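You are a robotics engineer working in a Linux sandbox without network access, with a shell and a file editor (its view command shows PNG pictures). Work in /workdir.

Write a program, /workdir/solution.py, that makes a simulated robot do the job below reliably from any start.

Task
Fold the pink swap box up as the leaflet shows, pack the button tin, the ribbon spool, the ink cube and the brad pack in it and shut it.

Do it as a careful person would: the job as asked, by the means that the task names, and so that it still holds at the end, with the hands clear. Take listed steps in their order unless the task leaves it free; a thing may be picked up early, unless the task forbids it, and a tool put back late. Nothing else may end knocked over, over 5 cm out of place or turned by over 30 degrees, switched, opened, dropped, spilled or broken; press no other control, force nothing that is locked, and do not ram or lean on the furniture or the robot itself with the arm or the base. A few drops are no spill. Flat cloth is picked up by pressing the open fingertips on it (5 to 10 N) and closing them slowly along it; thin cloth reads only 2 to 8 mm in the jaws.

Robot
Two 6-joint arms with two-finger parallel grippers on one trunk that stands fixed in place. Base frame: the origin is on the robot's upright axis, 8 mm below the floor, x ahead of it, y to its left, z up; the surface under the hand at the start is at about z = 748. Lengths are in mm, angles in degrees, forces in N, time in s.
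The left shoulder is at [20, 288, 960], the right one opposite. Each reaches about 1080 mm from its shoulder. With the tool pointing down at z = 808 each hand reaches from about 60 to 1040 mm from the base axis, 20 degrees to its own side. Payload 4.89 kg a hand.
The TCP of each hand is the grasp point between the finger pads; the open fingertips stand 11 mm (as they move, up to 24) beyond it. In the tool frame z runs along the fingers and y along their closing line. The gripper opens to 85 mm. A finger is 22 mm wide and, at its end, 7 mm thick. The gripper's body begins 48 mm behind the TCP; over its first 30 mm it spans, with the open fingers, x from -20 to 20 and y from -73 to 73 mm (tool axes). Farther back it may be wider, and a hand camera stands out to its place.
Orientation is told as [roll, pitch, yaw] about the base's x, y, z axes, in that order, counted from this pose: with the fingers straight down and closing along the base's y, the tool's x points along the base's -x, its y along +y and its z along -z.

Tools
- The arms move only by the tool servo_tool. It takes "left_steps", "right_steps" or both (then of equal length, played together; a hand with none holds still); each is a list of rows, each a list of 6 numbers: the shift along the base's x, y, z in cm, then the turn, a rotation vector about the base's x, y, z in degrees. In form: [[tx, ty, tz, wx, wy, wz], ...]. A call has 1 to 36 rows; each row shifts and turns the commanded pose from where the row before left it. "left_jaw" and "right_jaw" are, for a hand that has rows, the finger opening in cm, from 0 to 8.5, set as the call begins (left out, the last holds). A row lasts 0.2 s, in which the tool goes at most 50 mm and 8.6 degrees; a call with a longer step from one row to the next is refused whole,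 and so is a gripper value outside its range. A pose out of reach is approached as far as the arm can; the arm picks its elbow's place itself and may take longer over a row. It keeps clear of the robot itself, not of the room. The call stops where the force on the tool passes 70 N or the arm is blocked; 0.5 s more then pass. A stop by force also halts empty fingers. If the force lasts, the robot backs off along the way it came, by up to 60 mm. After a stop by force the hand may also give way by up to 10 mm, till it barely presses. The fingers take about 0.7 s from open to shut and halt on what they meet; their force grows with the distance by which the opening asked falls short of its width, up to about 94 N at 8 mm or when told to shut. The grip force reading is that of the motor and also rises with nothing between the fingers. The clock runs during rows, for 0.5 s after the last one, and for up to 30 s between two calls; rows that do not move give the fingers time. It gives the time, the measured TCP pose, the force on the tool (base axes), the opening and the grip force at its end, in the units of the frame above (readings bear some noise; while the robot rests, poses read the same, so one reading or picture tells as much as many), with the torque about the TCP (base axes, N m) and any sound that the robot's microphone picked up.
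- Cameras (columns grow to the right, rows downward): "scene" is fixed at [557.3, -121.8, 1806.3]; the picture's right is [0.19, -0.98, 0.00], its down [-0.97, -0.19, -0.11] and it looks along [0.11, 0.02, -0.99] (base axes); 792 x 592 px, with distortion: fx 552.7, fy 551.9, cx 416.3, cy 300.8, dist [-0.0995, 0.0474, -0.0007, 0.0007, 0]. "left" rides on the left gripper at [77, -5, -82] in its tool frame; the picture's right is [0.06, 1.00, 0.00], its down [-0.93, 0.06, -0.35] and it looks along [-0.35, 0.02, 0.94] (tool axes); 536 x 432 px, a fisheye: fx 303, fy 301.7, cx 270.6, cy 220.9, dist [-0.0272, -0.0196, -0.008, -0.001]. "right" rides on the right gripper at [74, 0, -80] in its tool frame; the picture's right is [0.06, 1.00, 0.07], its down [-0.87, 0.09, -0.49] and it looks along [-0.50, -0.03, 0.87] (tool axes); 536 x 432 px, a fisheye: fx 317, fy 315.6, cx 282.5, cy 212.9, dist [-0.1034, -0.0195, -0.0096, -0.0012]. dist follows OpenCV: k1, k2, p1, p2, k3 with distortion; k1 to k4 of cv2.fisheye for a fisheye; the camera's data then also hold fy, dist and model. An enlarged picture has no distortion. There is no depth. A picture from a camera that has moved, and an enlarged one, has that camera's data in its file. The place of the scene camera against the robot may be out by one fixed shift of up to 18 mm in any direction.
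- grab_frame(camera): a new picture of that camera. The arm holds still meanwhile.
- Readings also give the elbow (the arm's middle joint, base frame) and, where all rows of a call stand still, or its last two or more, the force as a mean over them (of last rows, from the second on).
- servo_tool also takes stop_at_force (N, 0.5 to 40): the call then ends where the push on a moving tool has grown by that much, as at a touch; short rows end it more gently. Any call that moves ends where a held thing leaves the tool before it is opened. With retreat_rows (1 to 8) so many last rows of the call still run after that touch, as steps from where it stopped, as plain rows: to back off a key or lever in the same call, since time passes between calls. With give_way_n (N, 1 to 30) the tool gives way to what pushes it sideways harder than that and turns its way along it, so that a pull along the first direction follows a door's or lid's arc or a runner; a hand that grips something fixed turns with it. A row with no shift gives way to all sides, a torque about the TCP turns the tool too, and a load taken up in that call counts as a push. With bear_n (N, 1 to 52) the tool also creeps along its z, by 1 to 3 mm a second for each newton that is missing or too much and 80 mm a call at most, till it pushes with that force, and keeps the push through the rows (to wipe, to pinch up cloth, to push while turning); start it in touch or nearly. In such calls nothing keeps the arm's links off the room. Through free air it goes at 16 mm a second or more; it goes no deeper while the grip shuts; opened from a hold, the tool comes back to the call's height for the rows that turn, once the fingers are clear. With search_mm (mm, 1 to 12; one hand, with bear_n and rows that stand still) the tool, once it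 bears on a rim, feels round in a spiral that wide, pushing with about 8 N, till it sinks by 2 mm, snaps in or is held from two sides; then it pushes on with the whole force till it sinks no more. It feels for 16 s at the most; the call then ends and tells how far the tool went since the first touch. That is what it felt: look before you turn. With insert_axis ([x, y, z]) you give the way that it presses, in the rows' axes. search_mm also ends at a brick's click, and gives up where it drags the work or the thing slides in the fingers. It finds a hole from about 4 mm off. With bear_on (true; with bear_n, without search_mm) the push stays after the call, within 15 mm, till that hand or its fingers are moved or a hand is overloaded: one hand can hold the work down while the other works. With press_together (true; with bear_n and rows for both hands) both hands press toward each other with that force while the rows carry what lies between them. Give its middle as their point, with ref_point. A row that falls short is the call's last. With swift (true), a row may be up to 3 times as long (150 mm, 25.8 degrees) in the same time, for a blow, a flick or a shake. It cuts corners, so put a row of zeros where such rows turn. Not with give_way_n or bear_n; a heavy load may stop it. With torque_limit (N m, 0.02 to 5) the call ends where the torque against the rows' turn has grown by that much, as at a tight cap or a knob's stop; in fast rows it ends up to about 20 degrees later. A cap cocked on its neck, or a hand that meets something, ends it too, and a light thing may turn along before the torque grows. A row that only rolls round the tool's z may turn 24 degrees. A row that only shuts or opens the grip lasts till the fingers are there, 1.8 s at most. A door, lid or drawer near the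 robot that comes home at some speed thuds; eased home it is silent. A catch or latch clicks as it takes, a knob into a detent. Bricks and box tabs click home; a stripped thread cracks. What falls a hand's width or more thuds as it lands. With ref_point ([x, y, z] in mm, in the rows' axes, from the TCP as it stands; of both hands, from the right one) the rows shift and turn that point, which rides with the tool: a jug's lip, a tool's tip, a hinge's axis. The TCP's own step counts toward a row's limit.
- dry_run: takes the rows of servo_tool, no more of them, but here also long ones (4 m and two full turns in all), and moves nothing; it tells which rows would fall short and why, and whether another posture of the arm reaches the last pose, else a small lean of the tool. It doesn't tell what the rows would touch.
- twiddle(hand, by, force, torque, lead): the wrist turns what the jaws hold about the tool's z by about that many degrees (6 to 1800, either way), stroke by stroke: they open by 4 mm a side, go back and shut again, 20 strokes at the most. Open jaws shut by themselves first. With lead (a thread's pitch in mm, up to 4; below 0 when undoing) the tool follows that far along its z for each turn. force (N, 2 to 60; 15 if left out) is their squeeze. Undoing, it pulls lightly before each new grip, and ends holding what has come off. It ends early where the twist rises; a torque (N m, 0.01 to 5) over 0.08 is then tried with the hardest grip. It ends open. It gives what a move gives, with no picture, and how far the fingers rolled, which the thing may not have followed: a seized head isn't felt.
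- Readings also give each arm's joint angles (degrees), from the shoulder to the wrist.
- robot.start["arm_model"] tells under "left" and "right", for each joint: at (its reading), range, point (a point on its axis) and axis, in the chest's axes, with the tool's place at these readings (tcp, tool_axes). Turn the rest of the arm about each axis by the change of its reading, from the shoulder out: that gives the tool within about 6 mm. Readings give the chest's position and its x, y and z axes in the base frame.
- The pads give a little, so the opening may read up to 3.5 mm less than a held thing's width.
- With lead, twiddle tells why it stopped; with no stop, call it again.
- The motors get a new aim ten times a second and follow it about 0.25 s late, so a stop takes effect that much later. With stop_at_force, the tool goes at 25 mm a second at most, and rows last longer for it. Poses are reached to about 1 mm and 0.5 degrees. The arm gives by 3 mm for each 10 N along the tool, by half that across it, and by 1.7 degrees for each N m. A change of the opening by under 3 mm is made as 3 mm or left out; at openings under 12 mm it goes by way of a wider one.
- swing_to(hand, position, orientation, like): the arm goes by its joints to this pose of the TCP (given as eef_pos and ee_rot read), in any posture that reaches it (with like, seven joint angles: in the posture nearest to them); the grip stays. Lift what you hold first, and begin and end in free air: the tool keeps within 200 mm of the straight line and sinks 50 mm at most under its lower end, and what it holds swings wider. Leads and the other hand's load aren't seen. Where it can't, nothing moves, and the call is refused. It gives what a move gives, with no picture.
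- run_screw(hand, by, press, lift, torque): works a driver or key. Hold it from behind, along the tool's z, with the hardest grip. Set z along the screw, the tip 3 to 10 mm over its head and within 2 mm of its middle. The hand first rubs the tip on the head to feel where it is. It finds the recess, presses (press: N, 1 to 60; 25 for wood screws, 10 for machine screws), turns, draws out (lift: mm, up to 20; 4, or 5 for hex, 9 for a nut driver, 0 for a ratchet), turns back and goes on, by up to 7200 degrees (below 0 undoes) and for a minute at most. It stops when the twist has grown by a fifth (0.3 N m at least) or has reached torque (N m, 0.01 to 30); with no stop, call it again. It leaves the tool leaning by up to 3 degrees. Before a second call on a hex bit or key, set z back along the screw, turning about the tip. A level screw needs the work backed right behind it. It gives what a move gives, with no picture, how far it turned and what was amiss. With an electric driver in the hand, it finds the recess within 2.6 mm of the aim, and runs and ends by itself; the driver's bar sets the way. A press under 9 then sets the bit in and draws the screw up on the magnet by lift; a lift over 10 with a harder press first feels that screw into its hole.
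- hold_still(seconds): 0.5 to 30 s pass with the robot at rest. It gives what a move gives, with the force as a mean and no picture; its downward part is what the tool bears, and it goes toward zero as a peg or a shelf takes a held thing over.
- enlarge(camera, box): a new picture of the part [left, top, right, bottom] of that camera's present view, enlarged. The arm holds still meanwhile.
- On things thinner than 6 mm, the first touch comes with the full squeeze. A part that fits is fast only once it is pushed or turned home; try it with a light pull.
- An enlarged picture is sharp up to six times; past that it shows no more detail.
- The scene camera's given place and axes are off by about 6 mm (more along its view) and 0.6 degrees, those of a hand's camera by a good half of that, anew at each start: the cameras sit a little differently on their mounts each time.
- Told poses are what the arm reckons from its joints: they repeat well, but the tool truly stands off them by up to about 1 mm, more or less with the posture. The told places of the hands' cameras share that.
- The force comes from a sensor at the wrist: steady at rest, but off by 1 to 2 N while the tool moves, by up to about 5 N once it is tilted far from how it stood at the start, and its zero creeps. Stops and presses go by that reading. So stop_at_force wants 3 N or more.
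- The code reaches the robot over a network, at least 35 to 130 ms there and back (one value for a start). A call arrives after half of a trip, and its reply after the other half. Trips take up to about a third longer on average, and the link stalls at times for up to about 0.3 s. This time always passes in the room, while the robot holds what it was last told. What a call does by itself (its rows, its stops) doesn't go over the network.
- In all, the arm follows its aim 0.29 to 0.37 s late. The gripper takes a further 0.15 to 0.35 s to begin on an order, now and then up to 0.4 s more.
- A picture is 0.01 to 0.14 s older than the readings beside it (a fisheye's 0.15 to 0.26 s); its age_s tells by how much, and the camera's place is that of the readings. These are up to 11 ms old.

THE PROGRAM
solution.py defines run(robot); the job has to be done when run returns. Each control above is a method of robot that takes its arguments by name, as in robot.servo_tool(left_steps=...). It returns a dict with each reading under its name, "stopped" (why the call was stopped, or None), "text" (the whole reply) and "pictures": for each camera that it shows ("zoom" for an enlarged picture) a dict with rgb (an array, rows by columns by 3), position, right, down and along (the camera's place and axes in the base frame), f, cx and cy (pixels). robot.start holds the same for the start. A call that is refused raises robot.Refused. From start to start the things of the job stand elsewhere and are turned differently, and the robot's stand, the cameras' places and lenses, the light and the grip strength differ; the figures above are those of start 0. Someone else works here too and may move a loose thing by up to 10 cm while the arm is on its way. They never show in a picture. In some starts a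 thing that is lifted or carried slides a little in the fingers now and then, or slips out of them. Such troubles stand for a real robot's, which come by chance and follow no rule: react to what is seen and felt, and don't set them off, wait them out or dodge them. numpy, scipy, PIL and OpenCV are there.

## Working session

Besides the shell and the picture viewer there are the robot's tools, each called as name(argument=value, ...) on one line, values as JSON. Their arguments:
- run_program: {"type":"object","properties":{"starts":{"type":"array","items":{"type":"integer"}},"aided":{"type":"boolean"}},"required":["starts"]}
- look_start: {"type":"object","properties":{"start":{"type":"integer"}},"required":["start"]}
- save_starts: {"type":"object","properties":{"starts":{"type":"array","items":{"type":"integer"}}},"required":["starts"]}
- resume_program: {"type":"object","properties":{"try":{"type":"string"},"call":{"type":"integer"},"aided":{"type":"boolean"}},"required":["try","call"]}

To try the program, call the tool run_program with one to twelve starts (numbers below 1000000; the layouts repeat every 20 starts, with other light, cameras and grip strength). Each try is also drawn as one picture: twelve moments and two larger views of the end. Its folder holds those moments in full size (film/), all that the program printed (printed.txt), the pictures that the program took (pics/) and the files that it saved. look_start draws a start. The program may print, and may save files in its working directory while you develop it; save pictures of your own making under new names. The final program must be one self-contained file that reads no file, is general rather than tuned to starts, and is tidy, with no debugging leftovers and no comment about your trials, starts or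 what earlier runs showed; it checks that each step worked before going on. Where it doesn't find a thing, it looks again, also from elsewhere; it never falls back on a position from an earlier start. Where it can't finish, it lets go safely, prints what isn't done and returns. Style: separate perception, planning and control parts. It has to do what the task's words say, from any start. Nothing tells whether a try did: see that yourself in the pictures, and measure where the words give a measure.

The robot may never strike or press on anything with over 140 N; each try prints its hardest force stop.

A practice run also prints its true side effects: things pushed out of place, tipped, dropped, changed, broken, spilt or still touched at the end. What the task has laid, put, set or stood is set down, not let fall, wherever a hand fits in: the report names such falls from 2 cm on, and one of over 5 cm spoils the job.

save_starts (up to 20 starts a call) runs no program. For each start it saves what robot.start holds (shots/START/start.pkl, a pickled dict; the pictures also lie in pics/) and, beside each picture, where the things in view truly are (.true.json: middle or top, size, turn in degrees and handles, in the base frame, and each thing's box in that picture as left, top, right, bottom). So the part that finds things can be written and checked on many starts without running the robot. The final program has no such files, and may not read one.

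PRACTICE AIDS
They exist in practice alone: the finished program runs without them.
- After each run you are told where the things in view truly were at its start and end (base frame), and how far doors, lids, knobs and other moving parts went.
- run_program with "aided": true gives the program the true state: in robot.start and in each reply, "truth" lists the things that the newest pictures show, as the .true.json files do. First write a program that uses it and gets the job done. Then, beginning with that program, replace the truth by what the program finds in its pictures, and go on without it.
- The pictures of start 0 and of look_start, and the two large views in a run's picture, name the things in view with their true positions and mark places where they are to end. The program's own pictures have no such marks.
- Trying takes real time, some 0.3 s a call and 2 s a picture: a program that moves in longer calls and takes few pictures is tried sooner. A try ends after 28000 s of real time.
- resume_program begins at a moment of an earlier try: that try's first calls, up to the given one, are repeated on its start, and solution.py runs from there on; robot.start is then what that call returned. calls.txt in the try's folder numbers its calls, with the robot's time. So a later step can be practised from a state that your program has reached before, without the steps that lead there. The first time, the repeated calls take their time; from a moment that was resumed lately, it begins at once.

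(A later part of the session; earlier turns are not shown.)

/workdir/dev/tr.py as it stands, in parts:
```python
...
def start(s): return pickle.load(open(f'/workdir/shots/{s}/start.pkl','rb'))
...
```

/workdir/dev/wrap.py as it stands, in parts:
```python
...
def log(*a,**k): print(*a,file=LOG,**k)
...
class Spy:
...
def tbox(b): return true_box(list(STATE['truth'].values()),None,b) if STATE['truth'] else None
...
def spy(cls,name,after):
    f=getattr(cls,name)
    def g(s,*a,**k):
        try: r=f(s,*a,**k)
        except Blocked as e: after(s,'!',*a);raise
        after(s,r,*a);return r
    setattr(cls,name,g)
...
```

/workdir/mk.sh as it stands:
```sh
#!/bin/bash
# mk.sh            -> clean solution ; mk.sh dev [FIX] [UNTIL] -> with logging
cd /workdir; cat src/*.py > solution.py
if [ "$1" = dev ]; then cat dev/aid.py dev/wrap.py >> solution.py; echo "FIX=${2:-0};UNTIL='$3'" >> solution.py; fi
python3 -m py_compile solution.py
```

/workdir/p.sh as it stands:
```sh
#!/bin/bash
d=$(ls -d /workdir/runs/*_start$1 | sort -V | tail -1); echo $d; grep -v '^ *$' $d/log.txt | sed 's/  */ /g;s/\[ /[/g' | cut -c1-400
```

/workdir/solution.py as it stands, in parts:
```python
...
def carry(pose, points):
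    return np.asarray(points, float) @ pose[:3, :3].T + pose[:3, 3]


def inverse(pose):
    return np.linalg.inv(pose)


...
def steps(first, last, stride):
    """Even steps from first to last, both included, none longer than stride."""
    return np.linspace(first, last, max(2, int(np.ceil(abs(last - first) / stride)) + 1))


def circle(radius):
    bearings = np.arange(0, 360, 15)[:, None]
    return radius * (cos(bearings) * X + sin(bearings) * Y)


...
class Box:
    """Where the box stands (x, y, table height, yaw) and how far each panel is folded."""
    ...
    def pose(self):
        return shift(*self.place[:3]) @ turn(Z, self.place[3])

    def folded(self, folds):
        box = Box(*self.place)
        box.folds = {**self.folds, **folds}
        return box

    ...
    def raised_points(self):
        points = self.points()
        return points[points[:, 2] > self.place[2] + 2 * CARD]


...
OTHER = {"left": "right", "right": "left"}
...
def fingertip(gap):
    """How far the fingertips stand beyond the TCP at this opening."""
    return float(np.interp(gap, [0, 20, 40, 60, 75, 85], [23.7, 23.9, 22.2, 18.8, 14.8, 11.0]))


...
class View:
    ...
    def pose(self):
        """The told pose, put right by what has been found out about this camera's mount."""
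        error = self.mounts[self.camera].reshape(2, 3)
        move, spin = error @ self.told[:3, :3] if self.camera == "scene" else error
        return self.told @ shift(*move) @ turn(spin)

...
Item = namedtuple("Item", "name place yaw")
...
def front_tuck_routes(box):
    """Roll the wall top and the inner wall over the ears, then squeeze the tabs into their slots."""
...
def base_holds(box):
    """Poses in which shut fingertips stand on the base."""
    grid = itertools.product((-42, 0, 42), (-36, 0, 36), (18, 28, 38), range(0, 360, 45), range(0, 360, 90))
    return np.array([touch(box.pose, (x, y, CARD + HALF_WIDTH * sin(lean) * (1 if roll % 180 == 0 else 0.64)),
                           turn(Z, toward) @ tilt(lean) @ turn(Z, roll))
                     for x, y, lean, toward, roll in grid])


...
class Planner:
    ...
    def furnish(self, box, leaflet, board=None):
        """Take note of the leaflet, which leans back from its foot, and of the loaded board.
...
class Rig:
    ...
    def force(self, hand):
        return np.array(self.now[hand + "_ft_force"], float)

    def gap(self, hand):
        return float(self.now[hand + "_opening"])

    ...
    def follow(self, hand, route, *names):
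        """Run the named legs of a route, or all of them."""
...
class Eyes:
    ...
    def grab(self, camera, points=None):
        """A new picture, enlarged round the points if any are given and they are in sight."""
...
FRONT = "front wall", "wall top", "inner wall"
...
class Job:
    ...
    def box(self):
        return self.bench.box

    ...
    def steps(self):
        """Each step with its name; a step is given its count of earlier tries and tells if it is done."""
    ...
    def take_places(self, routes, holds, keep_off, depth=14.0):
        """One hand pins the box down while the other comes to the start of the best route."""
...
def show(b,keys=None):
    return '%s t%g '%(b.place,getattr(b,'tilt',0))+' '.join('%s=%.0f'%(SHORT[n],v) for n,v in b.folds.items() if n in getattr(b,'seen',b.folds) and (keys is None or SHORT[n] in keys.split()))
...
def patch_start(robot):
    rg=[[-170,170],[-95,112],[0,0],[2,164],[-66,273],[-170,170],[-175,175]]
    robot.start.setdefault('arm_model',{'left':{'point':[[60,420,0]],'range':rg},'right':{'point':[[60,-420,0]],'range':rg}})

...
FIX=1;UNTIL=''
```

run_program(starts=[0,9], aided=true)

```text
start 0: the program ran to its end; ended at 404 s after 245 calls; force stops 0; side effects: none; picture: runs/030_start0/film.png
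truly, at the start (base frame, mm): pink swap box middle [647.0, 40.0, 749.0], turned -36.0 degrees; button tin middle [781.0, -318.0, 763.0], turned -160.0 degrees; pink swap box inside top [648.0, 41.0, 751.0], turned -36.0 degrees; ribbon spool middle [644.0, -390.0, 763.0], turned 150.0 degrees; ink cube middle [686.0, -268.0, 763.0], turned -159.0 degrees; brad pack middle [728.0, -400.0, 762.0], turned 73.0 degrees; pink swap box left side middle [553.0, 108.0, 749.0], turned to 0.0 degrees (shut 90.0, open 0.0); pink swap box left back ear middle [615.0, 194.0, 749.0], turned to 0.0 degrees (shut 90.0, open 0.0); pink swap box left front ear middle [490.0, 21.0, 749.0], turned to -0.0 degrees (shut 90.0, open 0.0); pink swap box back wall middle [710.0, 126.0, 749.0], turned to -0.0 degrees (shut 90.0, open 0.0); pink swap box front wall middle [585.0, -47.0, 749.0], turned to -0.0 degrees (shut 90.0, open 0.0); pink swap box left lid wing middle [685.0, 274.0, 749.0], turned to 0.0 degrees (shut 90.0, open 0.0); supplies board middle [711.0, -353.0, 750.0], turned 154.0 degrees; pink swap box wall top middle [568.0, -70.0, 749.0], turned to -0.0 degrees (shut 90.0, open 0.0); pink swap box inner wall middle [552.0, -92.0, 749.0], turned to -0.0 degrees (shut 90.0, open 0.0); pink swap box lid middle [770.0, 209.0, 749.0], turned to 0.0 degrees (shut 90.0, open 0.0)
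truly, at the end (base frame, mm): pink swap box middle [665.0, 65.0, 749.0], turned -51.0 degrees; button tin middle [781.0, -318.0, 763.0], turned -160.0 degrees; pink swap box inside top [667.0, 66.0, 751.0], turned -51.0 degrees; ribbon spool middle [644.0, -390.0, 763.0], turned 150.0 degrees; ink cube middle [686.0, -268.0, 763.0], turned -159.0 degrees; brad pack middle [728.0, -400.0, 762.0], turned 73.0 degrees; pink swap box wall top middle [604.0, 16.0, 800.0], turned to 79.9 degrees (shut 90.0, open 0.0); pink swap box left side middle [608.0, 136.0, 774.0], turned to 90.9 degrees (shut 90.0, open 0.0); pink swap box front wall middle [602.0, 13.0, 774.0], turned to 89.5 degrees (shut 90.0, open 0.0); pink swap box inner wall middle [607.0, 18.0, 776.0], turned to 99.1 degrees (shut 90.0, open 0.0); pink swap box left back ear middle [688.0, 164.0, 774.0], turned to 87.2 degrees (shut 90.0, open 0.0); pink swap box left lid wing middle [744.0, 264.0, 821.0], turned to 0.0 degrees (shut 90.0, open 0.0); pink swap box right side middle [723.0, -7.0, 774.0], turned to 90.0 degrees (shut 90.0, open 0.0); pink swap box lid middle [809.0, 180.0, 819.0], turned to 24.2 degrees (shut 90.0, open 0.0); pink swap box back wall middle [748.0, 131.0, 758.0], turned to 19.7 degrees (shut 90.0, open 0.0); pink swap box lid flap middle [863.0, 223.0, 886.0], turned to 0.6 degrees (shut 90.0, open 0.0)
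truly, parts that move: pink swap box left side turns from 90 (shut) to 0 (open) degrees: 0 at the start, 0 to 159 on the way, 90.9 at the end; pink swap box left back ear turns from 90 (shut) to 0 (open) degrees: 0 at the start, -72.6 to 148.9 on the way, 87.2 at the end; pink swap box left front ear turns from 90 (shut) to 0 (open) degrees: -0 at the start, -72.6 to 150.6 on the way, 89.6 at the end; pink swap box back wall turns from 90 (shut) to 0 (open) degrees: -0 at the start, -0 to 54.4 on the way, 19.7 at the end; pink swap box front wall turns from 90 (shut) to 0 (open) degrees: -0 at the start, -0 to 90.5 on the way, 89.5 at the end; pink swap box left lid wing turns from 90 (shut) to 0 (open) degrees: 0 at the start, 0 to 0 on the way, 0 at the end; pink swap box wall top turns from 90 (shut) to 0 (open) degrees: -0 at the start, -0 to 98 on the way, 79.9 at the end; pink swap box inner wall turns from 90 (shut) to 0 (open) degrees: -0 at the start, -0 to 107.6 on the way, 99.1 at the end
Stopped: the box is no longer where it was. Not done: raise the back wall; fold the lid's wings and flap; pack the button tin; pack the ribbon spool; pack the ink cube; pack the brad pack; shut the box.

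start 9: the program ran to its end; ended at 478 s after 298 calls; force stops 0; side effects: none; picture: runs/030_start9/film.png
truly, at the start (base frame, mm): pink swap box middle [544.0, 93.0, 747.0], turned -70.0 degrees; button tin middle [441.0, -205.0, 761.0], turned 14.0 degrees; pink swap box inside top [545.0, 94.0, 748.0], turned -70.0 degrees; ribbon spool middle [474.0, -332.0, 761.0], turned 78.0 degrees; ink cube middle [434.0, -261.0, 761.0], turned -11.0 degrees; brad pack middle [524.0, -224.0, 760.0], turned -120.0 degrees; supplies board middle [471.0, -258.0, 748.0], turned -120.0 degrees; pink swap box back wall middle [644.0, 129.0, 747.0], turned to -0.0 degrees (shut 90.0, open 0.0); pink swap box left side middle [505.0, 203.0, 747.0], turned to 0.0 degrees (shut 90.0, open 0.0); pink swap box front wall middle [443.0, 57.0, 747.0], turned to -0.0 degrees (shut 90.0, open 0.0); pink swap box right side middle [583.0, -17.0, 747.0], turned to 0.0 degrees (shut 90.0, open 0.0); pink swap box left back ear middle [605.0, 238.0, 747.0], turned to 0.0 degrees (shut 90.0, open 0.0); pink swap box wall top middle [417.0, 47.0, 747.0], turned to -0.0 degrees (shut 90.0, open 0.0); pink swap box left front ear middle [403.0, 166.0, 747.0], turned to -0.0 degrees (shut 90.0, open 0.0); pink swap box right back ear middle [683.0, 19.0, 747.0], turned to 0.0 degrees (shut 90.0, open 0.0); pink swap box inner wall middle [390.0, 38.0, 747.0], turned to -0.0 degrees (shut 90.0, open 0.0)
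truly, at the end (base frame, mm): pink swap box middle [543.0, 94.0, 747.0], turned -75.0 degrees; button tin middle [441.0, -205.0, 761.0], turned 14.0 degrees; pink swap box inside top [545.0, 94.0, 748.0], turned -75.0 degrees; ribbon spool middle [474.0, -332.0, 761.0], turned 78.0 degrees; ink cube middle [434.0, -261.0, 761.0], turned -11.0 degrees; brad pack middle [524.0, -224.0, 760.0], turned -120.0 degrees; pink swap box inner wall middle [460.0, 71.0, 800.0], turned to 54.8 degrees (shut 90.0, open 0.0); pink swap box right front ear middle [483.0, 13.0, 772.0], turned to 87.1 degrees (shut 90.0, open 0.0); pink swap box wall top middle [436.0, 65.0, 789.0], turned to 56.3 degrees (shut 90.0, open 0.0); pink swap box left side middle [519.0, 182.0, 772.0], turned to 89.7 degrees (shut 90.0, open 0.0); pink swap box right side middle [567.0, 5.0, 772.0], turned to 89.7 degrees (shut 90.0, open 0.0); pink swap box front wall middle [450.0, 68.0, 766.0], turned to 51.8 degrees (shut 90.0, open 0.0); pink swap box left back ear middle [604.0, 176.0, 772.0], turned to 86.9 degrees (shut 90.0, open 0.0); supplies board middle [471.0, -258.0, 748.0], turned -120.0 degrees; pink swap box right back ear middle [636.0, 53.0, 772.0], turned to 88.5 degrees (shut 90.0, open 0.0); pink swap box left lid wing middle [700.0, 246.0, 812.0], turned to 0.0 degrees (shut 90.0, open 0.0)
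truly, parts that move: pink swap box back wall turns from 90 (shut) to 0 (open) degrees: -0 at the start, -2.1 to 45.5 on the way, 16.2 at the end; pink swap box left side turns from 90 (shut) to 0 (open) degrees: 0 at the start, 0 to 159.5 on the way, 89.7 at the end; pink swap box front wall turns from 90 (shut) to 0 (open) degrees: -0 at the start, -0 to 90.8 on the way, 51.8 at the end; pink swap box right side turns from 90 (shut) to 0 (open) degrees: 0 at the start, 0 to 159.1 on the way, 89.7 at the end; pink swap box left back ear turns from 90 (shut) to 0 (open) degrees: 0 at the start, -73.9 to 151.1 on the way, 86.9 at the end; pink swap box wall top turns from 90 (shut) to 0 (open) degrees: -0 at the start, -0 to 98 on the way, 56.3 at the end; pink swap box left front ear turns from 90 (shut) to 0 (open) degrees: -0 at the start, -73.9 to 146.1 on the way, 87.1 at the end; pink swap box right back ear turns from 90 (shut) to 0 (open) degrees: 0 at the start, -72.8 to 152.3 on the way, 88.5 at the end
Stopped: the arms have no room for it. Not done: raise the back wall; fold the lid's wings and flap; pack the button tin; pack the ribbon spool; pack the ink cube; pack the brad pack; shut the box.
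```

```bash
cd /workdir && ./p.sh 0 | cut -c1-220; ./p.sh 9 | cut -c1-220 | sed -n '1,10p;24,36p'
```

```text
/workdir/runs/030_start0
# get_ready t=0 c0 I1 bra [2.5 -7.4 1.1] I2 ink [2.6 -7.2 -1.3] I3 rib [1.6 -5.3] I4 but [2.2 -5.3]
 L5 [1.5 -6.6 -4.7 -0.2] 0.80 
 press l 25N drag [0. 0.] 746.9
 L6 [1.1 -6.4 -1.1 -0.2] 0.70 
# raise_side left side t=20 c18 glance [-0.3 -0.4] press r 33N feel -1.5mm 2.2N feel 0.0mm 8.2N dwell 11N 32N ls=159 lfe=-73 lbe=-73 l: [0 0 0] 
 L7 [-0.6 -0.1 -1.3 0. ] 0.96 ls=93 lfe=-40 lbe=-39
# raise_side right side t=54 c37 glance [-0.2 -0.2] press l 33N feel 0.0mm 4.6N feel -2.0mm 7.3N dwell 32N 10N rs=158 rfe=-70 rbe=-70 r: [0 -1 0] 
 L8 [-0.6 0.1 -1.3 0.1] 0.95 ls=93 rs=92 lfe=-40 rfe=-40(-2) lbe=-39 rbe=-37
# fold_ear left front ear t=88 c56 glance [-0.6 -0.6] press r 35N dwell 2N 34N lfe=150 l: [0 -1 0] 
 L9 [-0.5 0. -1.2 0.1] 0.95 ls=91 rs=92 lfe=90(+2) rfe=-40(-2) lbe=-39 rbe=-37
# fold_ear left back ear t=114 c69 glance [-0.2 -0.5] press r 28N dwell 1N 28N lbe=149 l: [0 -1 0] 
 L10 [-0.5 0.2 -1.2 0.1] 0.96 ls=88 rs=92 lfe=90(+3) rfe=-40(-2) lbe=88 rbe=-37
# fold_ear right front ear t=141 c82 glance [0.5 -0.6] press l 32N dwell 32N 1N rfe=147 rs=88 r: [0 0 0] 
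 L11 [-0.2 0. -1.2 -0.1] 0.96 ls=88 rs=88 lfe=90(+3) rfe=88(+2) lbe=88 rbe=-37
# fold_ear right back ear t=165 c95 glance [0.5 0.3] press r 29N dwell 0N 30N rbe=149 l: [0 -1 0] 
 L12 [-0.5 0.1 -1.2 -0.1] 0.96 ls=88 rs=88 lfe=90(+3) rfe=88 lbe=88 rbe=88
# square_side left side t=190 c108 glance [-0.4 -0. ] press r 31N dwell 9N 30N ls=92 l: [0 -1 0] 
 L13 [-0.2 0.5 -1.2 -0.1] 0.97 ls=92 rs=88 lfe=90(+3) rfe=88(+2) lbe=88 rbe=88
# square_side right side t=208 c121 glance [0.1 -0.3] press l 25N dwell 27N 12N rs=92 r: [0 0 0] 
 L14 [-0.7 0.1 -1.2 -0. ] 0.97 ls=92 rs=92 lfe=90(+2) rfe=88(+2) lbe=88 rbe=88
# raise_front t=227 c134 glance [0.1 -0.7] press l 25N feel 0.0mm 3.8N feel -2.0mm 5.6N dwell 24N 5N iw=14 wt=70 fw=90 r: [0 -1 0] 
 L15 [0. -0.1 -1.1 -0.1] 0.96 fw=49 wt=31(-7) iw=13(+9) ls=92 rs=90 lfe=89 rfe=88 lbe=88 rbe=88
# lock_front t=256 c151 glance [-0.3 0.6] press l 29N r: [0 -1 0] 
 L16 [-0.1 0. -1.1 -0.1] 0.91 fw=89 wt=92(+14) iw=97(-4) ls=91 rs=90 lfe=84(-5) rfe=83(-7) lbe=88 rbe=88
 FIX
# raise_back t=284 c170 glance [0. 0.4] press r 29N feel 0.0mm 2.9N feel -0.9mm 8.5N dwell 0N 30N bw=49 l: [0 -1 -1] 
 L17 [-0.2 0.4 -1.1 -0.1] 0.91 fw=88(-2) wt=89(+9) iw=100 bw=19 l=24 f=4(+3) ls=91 rs=90 lfe=84(-6) rfe=84(-6) lbe=89(+2) rbe=88 lw=3(+3)
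 FIX
# raise_back 1 t=315 c187 glance ! BLOCKED the box is no longer where it was
 L18 [-0.4 0.3 -1.1 -0.1] 0.91 fw=88(-2) wt=90(+10) iw=99 bw=16 l=22 f=3 ls=91 rs=90 lfe=85(-5) rfe=83(-6) lbe=88 rbe=88 lw=2(+2)
 FIX
# raise_back 2 t=327 c198 glance ! BLOCKED the box is no longer where it was
 L19 [0.2 0.2 -1.1 -0.1] 0.90 fw=87(-2) wt=89(+10) iw=100 bw=16 l=22 f=2 ls=91 rs=91 lfe=84(-6) rfe=84(-6) lbe=89(+2) rbe=88 lw=2(+2)
 FIX
# raise_back 3 t=339 c209 glance [-0.7 0.9] press r 28N feel 0.0mm 3.4N feel 3.7mm 3.9N dwell 0N 29N bw=52 l: [0 0 0] 
 L20 [0.3 -0.1 -1.1 0.1] 0.87 fw=88(-2) wt=92(+13) iw=97(-3) bw=22 l=25 f=2 ls=91 rs=90 lfe=84(-6) rfe=83(-7) lbe=89 rbe=89 lw=2(+2)
 FIX
# raise_back 4 t=371 c227 glance [4.7 4.6] press r 28N feel 0.0mm 4.8N feel 2.1mm 5.0N dwell 1N 29N bw=54 l: [0 0 0] 
 L21 [0.3 0.1 -1.1 -0.1] 0.86 fw=89 wt=78(-2) iw=99 bw=19 l=25 f=2 ls=91 rs=91 lfe=84(-5) rfe=83(-7) lbe=89(+2) rbe=88 lw=2(+2)
 FIX
real 736.7187268733978
/workdir/runs/030_start9
# get_ready t=0 c0 I1 bra [-0.1 -2.3 0.3] I2 ink [-0.6 -1.7 1.5] I3 rib [-0.4 -1.5] I4 but [86. -23.2]
 L5 [-2.1 -2.6 -0.7 -0.1] 0.82 
 press l 23N drag [0. 0.] 745.0
 L6 [-2.3 -3. -0. -0.1] 0.71 
# raise_side left side t=20 c18 glance [0.1 0.4] press r 30N feel 0.0mm 4.0N feel -1.6mm 6.5N dwell 13N 31N ls=160 lfe=-74 lbe=-74 l: [0 -1 0] 
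 L7 [-1.1 -1.2 -0.1 -0. ] 0.96 ls=93 lfe=-42 lbe=-40
# raise_side right side t=53 c37 glance [0.8 0.4] press l 37N feel 0.0mm 2.8N feel 0.0mm 7.6N dwell 37N 10N rs=159 rfe=-73 rbe=-73 r: [0 -1 -1] 
 L8 [-0.8 -1.1 -0. 0. ] 0.97 ls=93 rs=93 lfe=-42 rfe=-41 lbe=-40 rbe=-38
# fold_ear left front ear t=86 c55 glance [-0.1 0.4] press r 28N dwell 1N 26N lfe=146 ls=88 l: [0 0 0] 
# lock_front t=256 c151 glance [-1.4 0.2] press r 30N l: [0 0 0] 
 L16 [-0.5 -1. 0.3 0. ] 0.95 fw=50 wt=54 iw=38(+2) ls=91 rs=91 lfe=94(+7) rfe=89 lbe=88 rbe=89
 FIX
# lock_front 1 t=284 c170 glance [-0.5 0.2] press r 30N
 STOP@183 None t: 307.7 left_eef_pos: [480.3, 67.6, 788.3] left_ee_rot: [5.6, -0.4, -70.0] left_ft_force: [-1.7, -4.2, -0.2] left_mean force: [-0.32, -1.37, -0.3] left_ft_torque: [0.9, -0.6, 0.22] left_opening: 41.7
 l: [3 -3 0] BLOCKED a pose was out of reach
 STOP@185 stopped in row 4 (left hand): the held thing left the tool; the commanded pose is now the measured one t: 315.6 left_eef_pos: [474.4, 65.5, 834.2] left_ee_rot: [4.0, 0.0, -70.0] left_ft_force: [-0.2, -0.6, -0.4
 L17 [-0.9 -0.7 0.3 0. ] 0.96 fw=52 wt=70(+14) iw=25(-18) ls=90 rs=90 lfe=89(+2) rfe=88 lbe=88 rbe=89
# lock_front 2 t=326 c192 glance [-0. 0.2] press r 30N
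 STOP@206 stopped in row 2 (left hand): the held thing left the tool; the commanded pose is now the measured one t: 348.9 left_eef_pos: [479.0, 66.8, 858.1] left_ee_rot: [0.1, 0.0, -70.1] left_ft_force: [-0.2, 0.0, -0.7]
 l: [0 0 0] 
 L18 [-0.2 -0.7 0.3 -0.2] 0.97 fw=89 wt=81(+6) iw=96 ls=90 rs=90 lfe=86(-4) rfe=85(-5) lbe=88 rbe=89
 FIX
```

```bash
cd /workdir && ./p.sh 9 | cut -c1-250 | sed -n '38,60p'; grep -il click runs/030_start*/*.txt; grep -i -B3 -A6 click runs/022_start0/printed.txt | cut -c1-200; grep -n -i 'heard\|sound' runs/022_start0/solution.py | cut -c1-220; sed -n '160,172p' runs/030_start9/calls.txt | cut -c1-150
```

```text
 L19 [-0.1 -0.8 0.3 -0.1] 0.94 fw=86(-3) wt=72(-4) iw=95 ls=90 rs=90 lfe=85(-4) rfe=85(-5) lbe=88 rbe=89
 FIX
 glance [1.2 0.9] press r 28N feel 2.0mm 2.8N feel 0.0mm 8.4N dwell 1N 29N bw=44 l: [-1 -1 0] 
 L20 [0. -0.6 0.3 0. ] 0.93 fw=84(-5) wt=75(-2) iw=94(+2) bw=11 l=29 ls=90 rs=90 lfe=92(+2) rfe=85(-5) lbe=89(+2) rbe=90
 FIX
# raise_back 1 t=394 c237 press l 20N drag [-15. 0.] 744.9
 L21 [-0.2 -0.7 0.4 -0. ] 0.92 fw=84(-4) wt=75(-2) iw=92 bw=13 l=28 ls=90 rs=90 lfe=86(-4) rfe=85(-5) lbe=88 rbe=89
 FIX
 glance [1.7 0.8] press r 27N feel 0.0mm 2.0N feel 4.0mm 3.0N dwell 1N 28N iw=55 fw=52 bw=46 wt=56 l: [-1 -1 -1] 
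 L22 [-0.9 -0.6 0.4 0.2] 0.80 fw=88(+36) wt=77(+21) iw=92(+37) bw=17 l=30 ls=90 rs=90 lfe=89(+2) rfe=89 lbe=88 rbe=89
 FIX
# raise_back 2 t=437 c263 glance ! BLOCKED the box is no longer where it was
 L23 [-0.5 -1.2 0.4 0.2] 0.96 fw=51 wt=43(-13) iw=67(+12) bw=15 l=26 ls=90 rs=91 lfe=89(+2) rfe=87 lbe=88 rbe=89 rw=2
# raise_back 3 t=452 c274 press l 17N drag [-15. 0.] 744.8
 L24 [-0.2 -0.9 0.4 0.1] 0.96 fw=50(-2) wt=41(-15) iw=71(+16) bw=14 l=27 ls=90 rs=90 lfe=91(+4) rfe=87 lbe=88 rbe=89 rw=2
 BLOCKED the arms have no room for it
 L25 [-0.1 -0.9 0.4 0.1] 0.97 fw=51 wt=42(-14) iw=69(+14) bw=15 l=26 ls=90 rs=91 lfe=92(+5) rfe=86 lbe=88 rbe=89 rw=2
 FIX
# raise_back 4 t=463 c286 press l 20N drag [-15. 0.] 744.9
 L26 [-0.1 -0.8 0.4 0. ] 0.96 fw=50(-2) wt=43(-13) iw=69(+15) bw=14 l=27 ls=90 rs=90 lfe=88 rfe=89(+2) lbe=88(+2) rbe=89 rw=2
 BLOCKED the arms have no room for it
 L27 [-0.2 -1. 0.4 0.1] 0.97 fw=51 wt=42(-14) iw=69(+14) bw=15 l=26 ls=90 rs=91 lfe=89(+2) rfe=89 lbe=88 rbe=89 rw=2
real 827.8270308971405
   >> ['stopped in row 2 (right hand): the held thing left the tool; the commanded pose is now the measured one']
(19, 14) [ 1.3 -0.6  0.5] fw=88.8 wt=91.3 iw=70.2 rs=90.1 ls=91.5 rfe=89.5 lfe=89.6 21.1 18.7 71
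(12, 14) [ 0.1  0.3 -0.5] fw=89.6 wt=77.1 iw=101.9 rs=90.1 ls=91.5 rfe=89.6 lfe=89.6 12.0 0.1 72
   >> ['heard: click, click']
(8, 14) [ 0.3 -0.   0.1] fw=89.6 wt=80.9 iw=99.5 rs=90.1 ls=91.5 rfe=89.6 lfe=89.6 9.6 12.1 73
open [-0.1  0.4  0.3] fw=89.5 wt=81 iw=98.1 rs=90.1 ls=91.5 rfe=89.6 lfe=89.6 24.7 0.0 75
clear [0.2 0.3 0.3] fw=89.5 wt=81 iw=98.1 rs=90.1 ls=91.5 rfe=89.6 lfe=89.6 24.7 0.8 76
box[647, 42, 749] yaw-35 tilt0 lbe=87.3 bw=-0 wt=81 iw=98.1 fw=89.5 rbe=86 ls=91.5 rfe=89.6 lfe=89.6 rs=90.1 78 270.1514265537262
                                                                                                                                                                                                        
160 271.6 s servo_tool
161 273.3 s servo_tool
162 274.4 s servo_tool
163 275.5 s servo_tool
164 277.6 s servo_tool
165 279.5 s servo_tool
166 281.0 s servo_tool
167 283.6 s servo_tool
168 283.7 s enlarge
169 283.8 s enlarge
170 283.8 s enlarge
171 288.4 s servo_tool
172 288.4 s grab_frame
```

```bash
cd /workdir && grep -B16 'stopped in row 2' runs/022_start0/printed.txt | cut -c1-120 | tail -18; sed -n '/^def tuck/,/^def run/p' runs/022_start0/solution.py | tail -32 | cut -c1-240; tail -8 runs/022_start0/solution.py | cut -c1-240; sed -n '149,167p' runs/030_start9/calls.txt | tr '\n' ';'
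```

```text
(60, 84) [1.9 0.6 3.5] fw=81.7 wt=36.9 iw=12.3 rs=88.2 ls=92 rfe=88.9 lfe=89.2 42.5 0.6 54
(46, 70) [ 2.8 -0.6  3.8] fw=90 wt=48.9 iw=13.7 rs=88.2 ls=92 rfe=89.6 lfe=89.6 42.5 0.4 55
(41, 56) [ 1.7 -0.9  4.4] fw=90 wt=70.6 iw=13.9 rs=88.4 ls=92 rfe=89.6 lfe=89.6 42.5 0.6 56
3 [1.9 0.5 3.8] fw=89.9 wt=71.3 iw=13.9 rs=88.4 ls=92 rfe=89.6 lfe=89.6 42.5 0.6 57
rel [0.1 0.6 0. ] fw=49.6 wt=38.5 iw=3.5 rs=88.4 ls=92 rfe=86.4 lfe=89.6 42.5 0.1 58
box[648, 44, 749] yaw-35 tilt0
(45, 42) [0.4 0.  0.6] fw=49.6 wt=38.5 iw=3.5 rs=88.4 ls=92 rfe=86.4 lfe=89.6 55.7 0.1 60
(60, 55) [1.  0.7 1.1] fw=66.8 wt=40.9 iw=3.5 rs=88.4 ls=92 rfe=87.6 lfe=89.6 55.7 0.1 61
(75, 70) [1.1 0.9 1.6] fw=82.3 wt=52.3 iw=5.7 rs=88.4 ls=92 rfe=89 lfe=89.6 55.7 0.1 62
(87, 85) [1.6 0.3 2.9] fw=90.1 wt=68.9 iw=10.3 rs=88.4 ls=92 rfe=89.7 lfe=89.6 55.7 0.0 63
(88, 100) [1.7 0.5 6.2] fw=89.8 wt=73 iw=24.5 rs=88.5 ls=92 rfe=89.6 lfe=89.6 55.7 1.4 64
(46, 42) [10.   0.2 10.7] fw=89.7 wt=73.5 iw=33 rs=88.5 ls=91.9 rfe=89.6 lfe=89.6 47.3 6.0 66
   >> ['stopped in row 2 (right hand): the held thing left the tool; the commanded pose is now the measured one']
(44, 34) [1.  0.8 2.3] fw=89.2 wt=77.9 iw=40.8 rs=88.6 ls=91.5 rfe=89.6 lfe=89.6 43.9 1.8 67
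(43, 26) [-0.5  1.   2.8] fw=90.2 wt=86.7 iw=39.9 rs=89.1 ls=91.5 rfe=90.3 lfe=89.7 43.7 1.1 68
(35, 21) [ 0.1 -0.1  3.5] fw=88.2 wt=96.8 iw=41.9 rs=90 ls=91.5 rfe=89.5 lfe=89.6 35.3 1.6 69
(27, 17) [1.8 1.3 1. ] fw=89.2 wt=97.2 iw=56.8 rs=90.1 ls=91.5 rfe=89.6 lfe=89.6 25.7 3.4 70
   >> ['stopped in row 2 (right hand): the held thing left the tool; the commanded pose is now the measured one']
def main(b,robot):
    B=Box(b.r['truth'],Z0);print(B.c,B.yaw)
    b.cmd['left']=(b.cmd['left'][0]-[0,0,13],b.cmd['left'][1])
    ears(b,B,lean(0,0,180),'right','rs rbe rfe')
    F,V=side(b,Box(b.r['truth'],Z0),'left',180,(167,))
    ears(b,F,V,'left','ls lbe lfe');up(b,110);print('FRONT',b.n)
    front(b,Box(b.r['truth'],Z0),'right')
    front2(b,Box(b.r['truth'],Z0),'right')
149 256.4 s enlarge;150 256.5 s enlarge;151 256.6 s enlarge;152 259.9 s servo_tool;153 260.0 s grab_frame;154 260.0 s grab_frame;155 262.4 s servo_tool;156 263.7 s servo_tool;157 267.8 s servo_tool;158 269.4 s servo_tool;159 270.5 s servo_tool;160 271.6 s servo_tool;161 273.3 s servo_tool;162 274.4 s servo_tool;163 275.5 s servo_tool;164 277.6 s servo_tool;165 279.5 s servo_tool;166 281.0 s servo_tool;167 283.6 s servo_tool;
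```

```bash
cd /workdir && cat > dev/res.py <<'E'
import base64
def resume(robot):
    S=pickle.loads(base64.b64decode(SAVED));patch_start(robot)
    robot.start['pictures']={c:dict(p,rgb=np.zeros(p['rgb'],'uint8')) for c,p in S['first'].items()}
    job=STATE['job']=Job(Spy(robot));b=job.bench;e=b.eyes;STATE['step']=S['step']
    e.mounts.update(S['mounts']);e.pinks=S['pinks'];e.first_poses=S['poses'];b.box=Box(*S['place']).folded(S['folds']);b.leaflet=S['leaflet'];b.items={i[0]:Item(*i) for i in S['items']}
    b.board=S['outlines'][-1][0];job.planner.furnish(b.box,b.leaflet,b.board);job.planner.ground=S['ground'];job.unsure=[]
    job.todo=list(job.steps())[S['step']:];return job
def verbose(keys):
    def after(s,r,*a):
        b=STATE['job'].box;t=tbox(b);log('\n   c%d'%s.robot.calls,*['%s%s F%s g%.0f/%.0f'%(h[0],carry(inverse(b.pose)@s.pose(h),(0,0,fingertip(s.gap(h)))).round().astype(int),(b.pose[:3,:3].T@s.force(h)).round().astype(int),s.gap(h),s.now[h+'_grasp_force']) for h in a[0]],t and show(t,keys).split(']')[1],s.heard,end='')
    spy(Rig,'play',after)
def run(robot):
    try: main(resume(robot))
    except Exception:
        import traceback;log(traceback.format_exc()[-700:])
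E
cat > rs.sh <<'E'
#!/bin/bash
# rs.sh statefile FIX < main
cd /workdir; ./mk.sh dev ${2:-0}; echo "SAVED='$(base64 -w0 runs/$1.pkl)'" >> solution.py; cat dev/res.py - >> solution.py; python3 -m py_compile solution.py
E
chmod +x rs.sh; sed -i "s/r\['text'\]\[:200\].replace('\\\\n',' '))/[l for l in r['text'].splitlines() if 'reach' in l])/" dev/wrap.py; grep -c "'reach' in l" dev/wrap.py
./rs.sh 030_start9/state_151 <<'E'
def main(job):
    verbose('fw wt iw');rig=job.rig
    keep=np.vstack([job.box.folded(dict(zip(FRONT,(90,90,f)))).raised_points() for f in (0,45)]+[job.box.raised_points()])
    st=job.take_places(front_tuck_routes(job.box),base_holds(job.box),keep);h=st.worker
    for n in st.route:
        rig.follow.__func__.__closure__[1].cell_contents(rig,h,st.route,n)
        if n in('roll','squeeze 45','squeeze 27','squeeze 8'): cv2.imwrite(n.replace(' ','')+'.jpg',job.bench.eyes.grab(OTHER[h],carry(job.box.pose,circle(70)+(0,-70,30))).picture['rgb'][...,::-1])
E
```

```text
1
```

resume_program(try="030_start9", call=151, aided=true)

```text
start 9: the program ran to its end; ended at 279 s after 18 calls; force stops 0; side effects: swap is still touched; picture: runs/031_start9/film.png
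truly, at the start (base frame, mm): pink swap box middle [544.0, 93.0, 747.0], turned -70.0 degrees; button tin middle [441.0, -205.0, 761.0], turned 14.0 degrees; pink swap box inside top [545.0, 94.0, 748.0], turned -70.0 degrees; ribbon spool middle [474.0, -332.0, 761.0], turned 78.0 degrees; ink cube middle [434.0, -261.0, 761.0], turned -11.0 degrees; brad pack middle [524.0, -224.0, 760.0], turned -120.0 degrees; supplies board middle [471.0, -258.0, 748.0], turned -120.0 degrees; pink swap box back wall middle [644.0, 129.0, 747.0], turned to -0.0 degrees (shut 90.0, open 0.0); pink swap box left side middle [505.0, 203.0, 747.0], turned to 0.0 degrees (shut 90.0, open 0.0); pink swap box front wall middle [443.0, 57.0, 747.0], turned to -0.0 degrees (shut 90.0, open 0.0); pink swap box right side middle [583.0, -17.0, 747.0], turned to 0.0 degrees (shut 90.0, open 0.0); pink swap box left back ear middle [605.0, 238.0, 747.0], turned to 0.0 degrees (shut 90.0, open 0.0); pink swap box wall top middle [417.0, 47.0, 747.0], turned to -0.0 degrees (shut 90.0, open 0.0); pink swap box left front ear middle [403.0, 166.0, 747.0], turned to -0.0 degrees (shut 90.0, open 0.0); pink swap box right back ear middle [683.0, 19.0, 747.0], turned to 0.0 degrees (shut 90.0, open 0.0); pink swap box inner wall middle [390.0, 38.0, 747.0], turned to -0.0 degrees (shut 90.0, open 0.0)
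truly, at the end (base frame, mm): pink swap box middle [553.0, 94.0, 747.0], turned -70.0 degrees; button tin middle [441.0, -205.0, 761.0], turned 14.0 degrees; pink swap box inside top [555.0, 94.0, 748.0], turned -70.0 degrees; ribbon spool middle [474.0, -332.0, 761.0], turned 78.0 degrees; ink cube middle [434.0, -261.0, 761.0], turned -11.0 degrees; brad pack middle [524.0, -224.0, 760.0], turned -120.0 degrees; pink swap box inner wall middle [467.0, 63.0, 807.0], turned to 36.0 degrees (shut 90.0, open 0.0); pink swap box right back ear middle [649.0, 61.0, 772.0], turned to 88.8 degrees (shut 90.0, open 0.0); pink swap box back wall middle [653.0, 130.0, 747.0], turned to 0.0 degrees (shut 90.0, open 0.0); pink swap box wall top middle [448.0, 56.0, 789.0], turned to 54.6 degrees (shut 90.0, open 0.0); pink swap box left back ear middle [606.0, 180.0, 772.0], turned to 87.2 degrees (shut 90.0, open 0.0); pink swap box front wall middle [462.0, 60.0, 766.0], turned to 51.8 degrees (shut 90.0, open 0.0); pink swap box right side middle [584.0, 8.0, 772.0], turned to 90.0 degrees (shut 90.0, open 0.0); pink swap box left front ear middle [457.0, 125.0, 772.0], turned to 87.3 degrees (shut 90.0, open 0.0); pink swap box right front ear middle [499.0, 8.0, 772.0], turned to 87.3 degrees (shut 90.0, open 0.0); pink swap box left side middle [522.0, 180.0, 772.0], turned to 90.0 degrees (shut 90.0, open 0.0)
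truly, parts that move: pink swap box back wall turns from 90 (shut) to 0 (open) degrees: -0 at the start, -0 to 0.1 on the way, 0 at the end; pink swap box left side turns from 90 (shut) to 0 (open) degrees: 0 at the start, 0 to 159.5 on the way, 90 at the end; pink swap box front wall turns from 90 (shut) to 0 (open) degrees: -0 at the start, -0 to 90.5 on the way, 51.8 at the end; pink swap box right side turns from 90 (shut) to 0 (open) degrees: 0 at the start, 0 to 159.1 on the way, 90 at the end; pink swap box left back ear turns from 90 (shut) to 0 (open) degrees: 0 at the start, -73.9 to 151.1 on the way, 87.2 at the end; pink swap box wall top turns from 90 (shut) to 0 (open) degrees: -0 at the start, -0 to 98.1 on the way, 54.6 at the end; pink swap box left front ear turns from 90 (shut) to 0 (open) degrees: -0 at the start, -73.9 to 146.1 on the way, 87.3 at the end; pink swap box right back ear turns from 90 (shut) to 0 (open) degrees: 0 at the start, -72.8 to 152.3 on the way, 88.8 at the end
```

```bash
cd /workdir && ./p.sh 9
```

```text
/workdir/runs/031_start9
 c1 l[0 -184 126] F[0 0 -1] g55/0 r[33 69 112] F[-1 0 -1] g0/44 t0 fw=50 wt=37 iw=3 glance [-1.3 0.2]
 c4 r[-1 35 8] F[1 -9 32] g0/45 t0 fw=50 wt=37 iw=3 press r 32N
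 c5 l[-1 -186 66] F[0 0 -2] g55/0 t0 fw=50 wt=37 iw=3 
 c6 l[-1 -70 40] F[-2 -1 2] g56/1 t0 fw=90 wt=85 iw=10 
 c8 l[-1 -61 25] F[0 0 4] g47/1 t0 fw=90 wt=96 iw=34 
 c10 l[-1 -66 23] F[0 1 6] g36/2 t0 fw=90 wt=98 iw=46 
 c11 l[-1 -71 19] F[0 2 5] g25/1 t0 fw=90 wt=98 iw=57 
 c13 l[-1 -71 18] F[0 10 8] g22/15 t0 fw=90 wt=97 iw=61 
 c14 l[-1 -72 18] F[0 16 8] g21/47 t0 fw=89 wt=96 iw=64 
 c15 l[-1 -72 18] F[1 19 7] g21/45 t0 fw=89 wt=94 iw=66 
 c17 l[-1 -71 19] F[0 3 1] g26/2 t0 fw=88 wt=91 iw=64 
 c18 l[-1 -81 89] F[0 0 0] g25/0 t0 fw=52 wt=55 iw=36 
```

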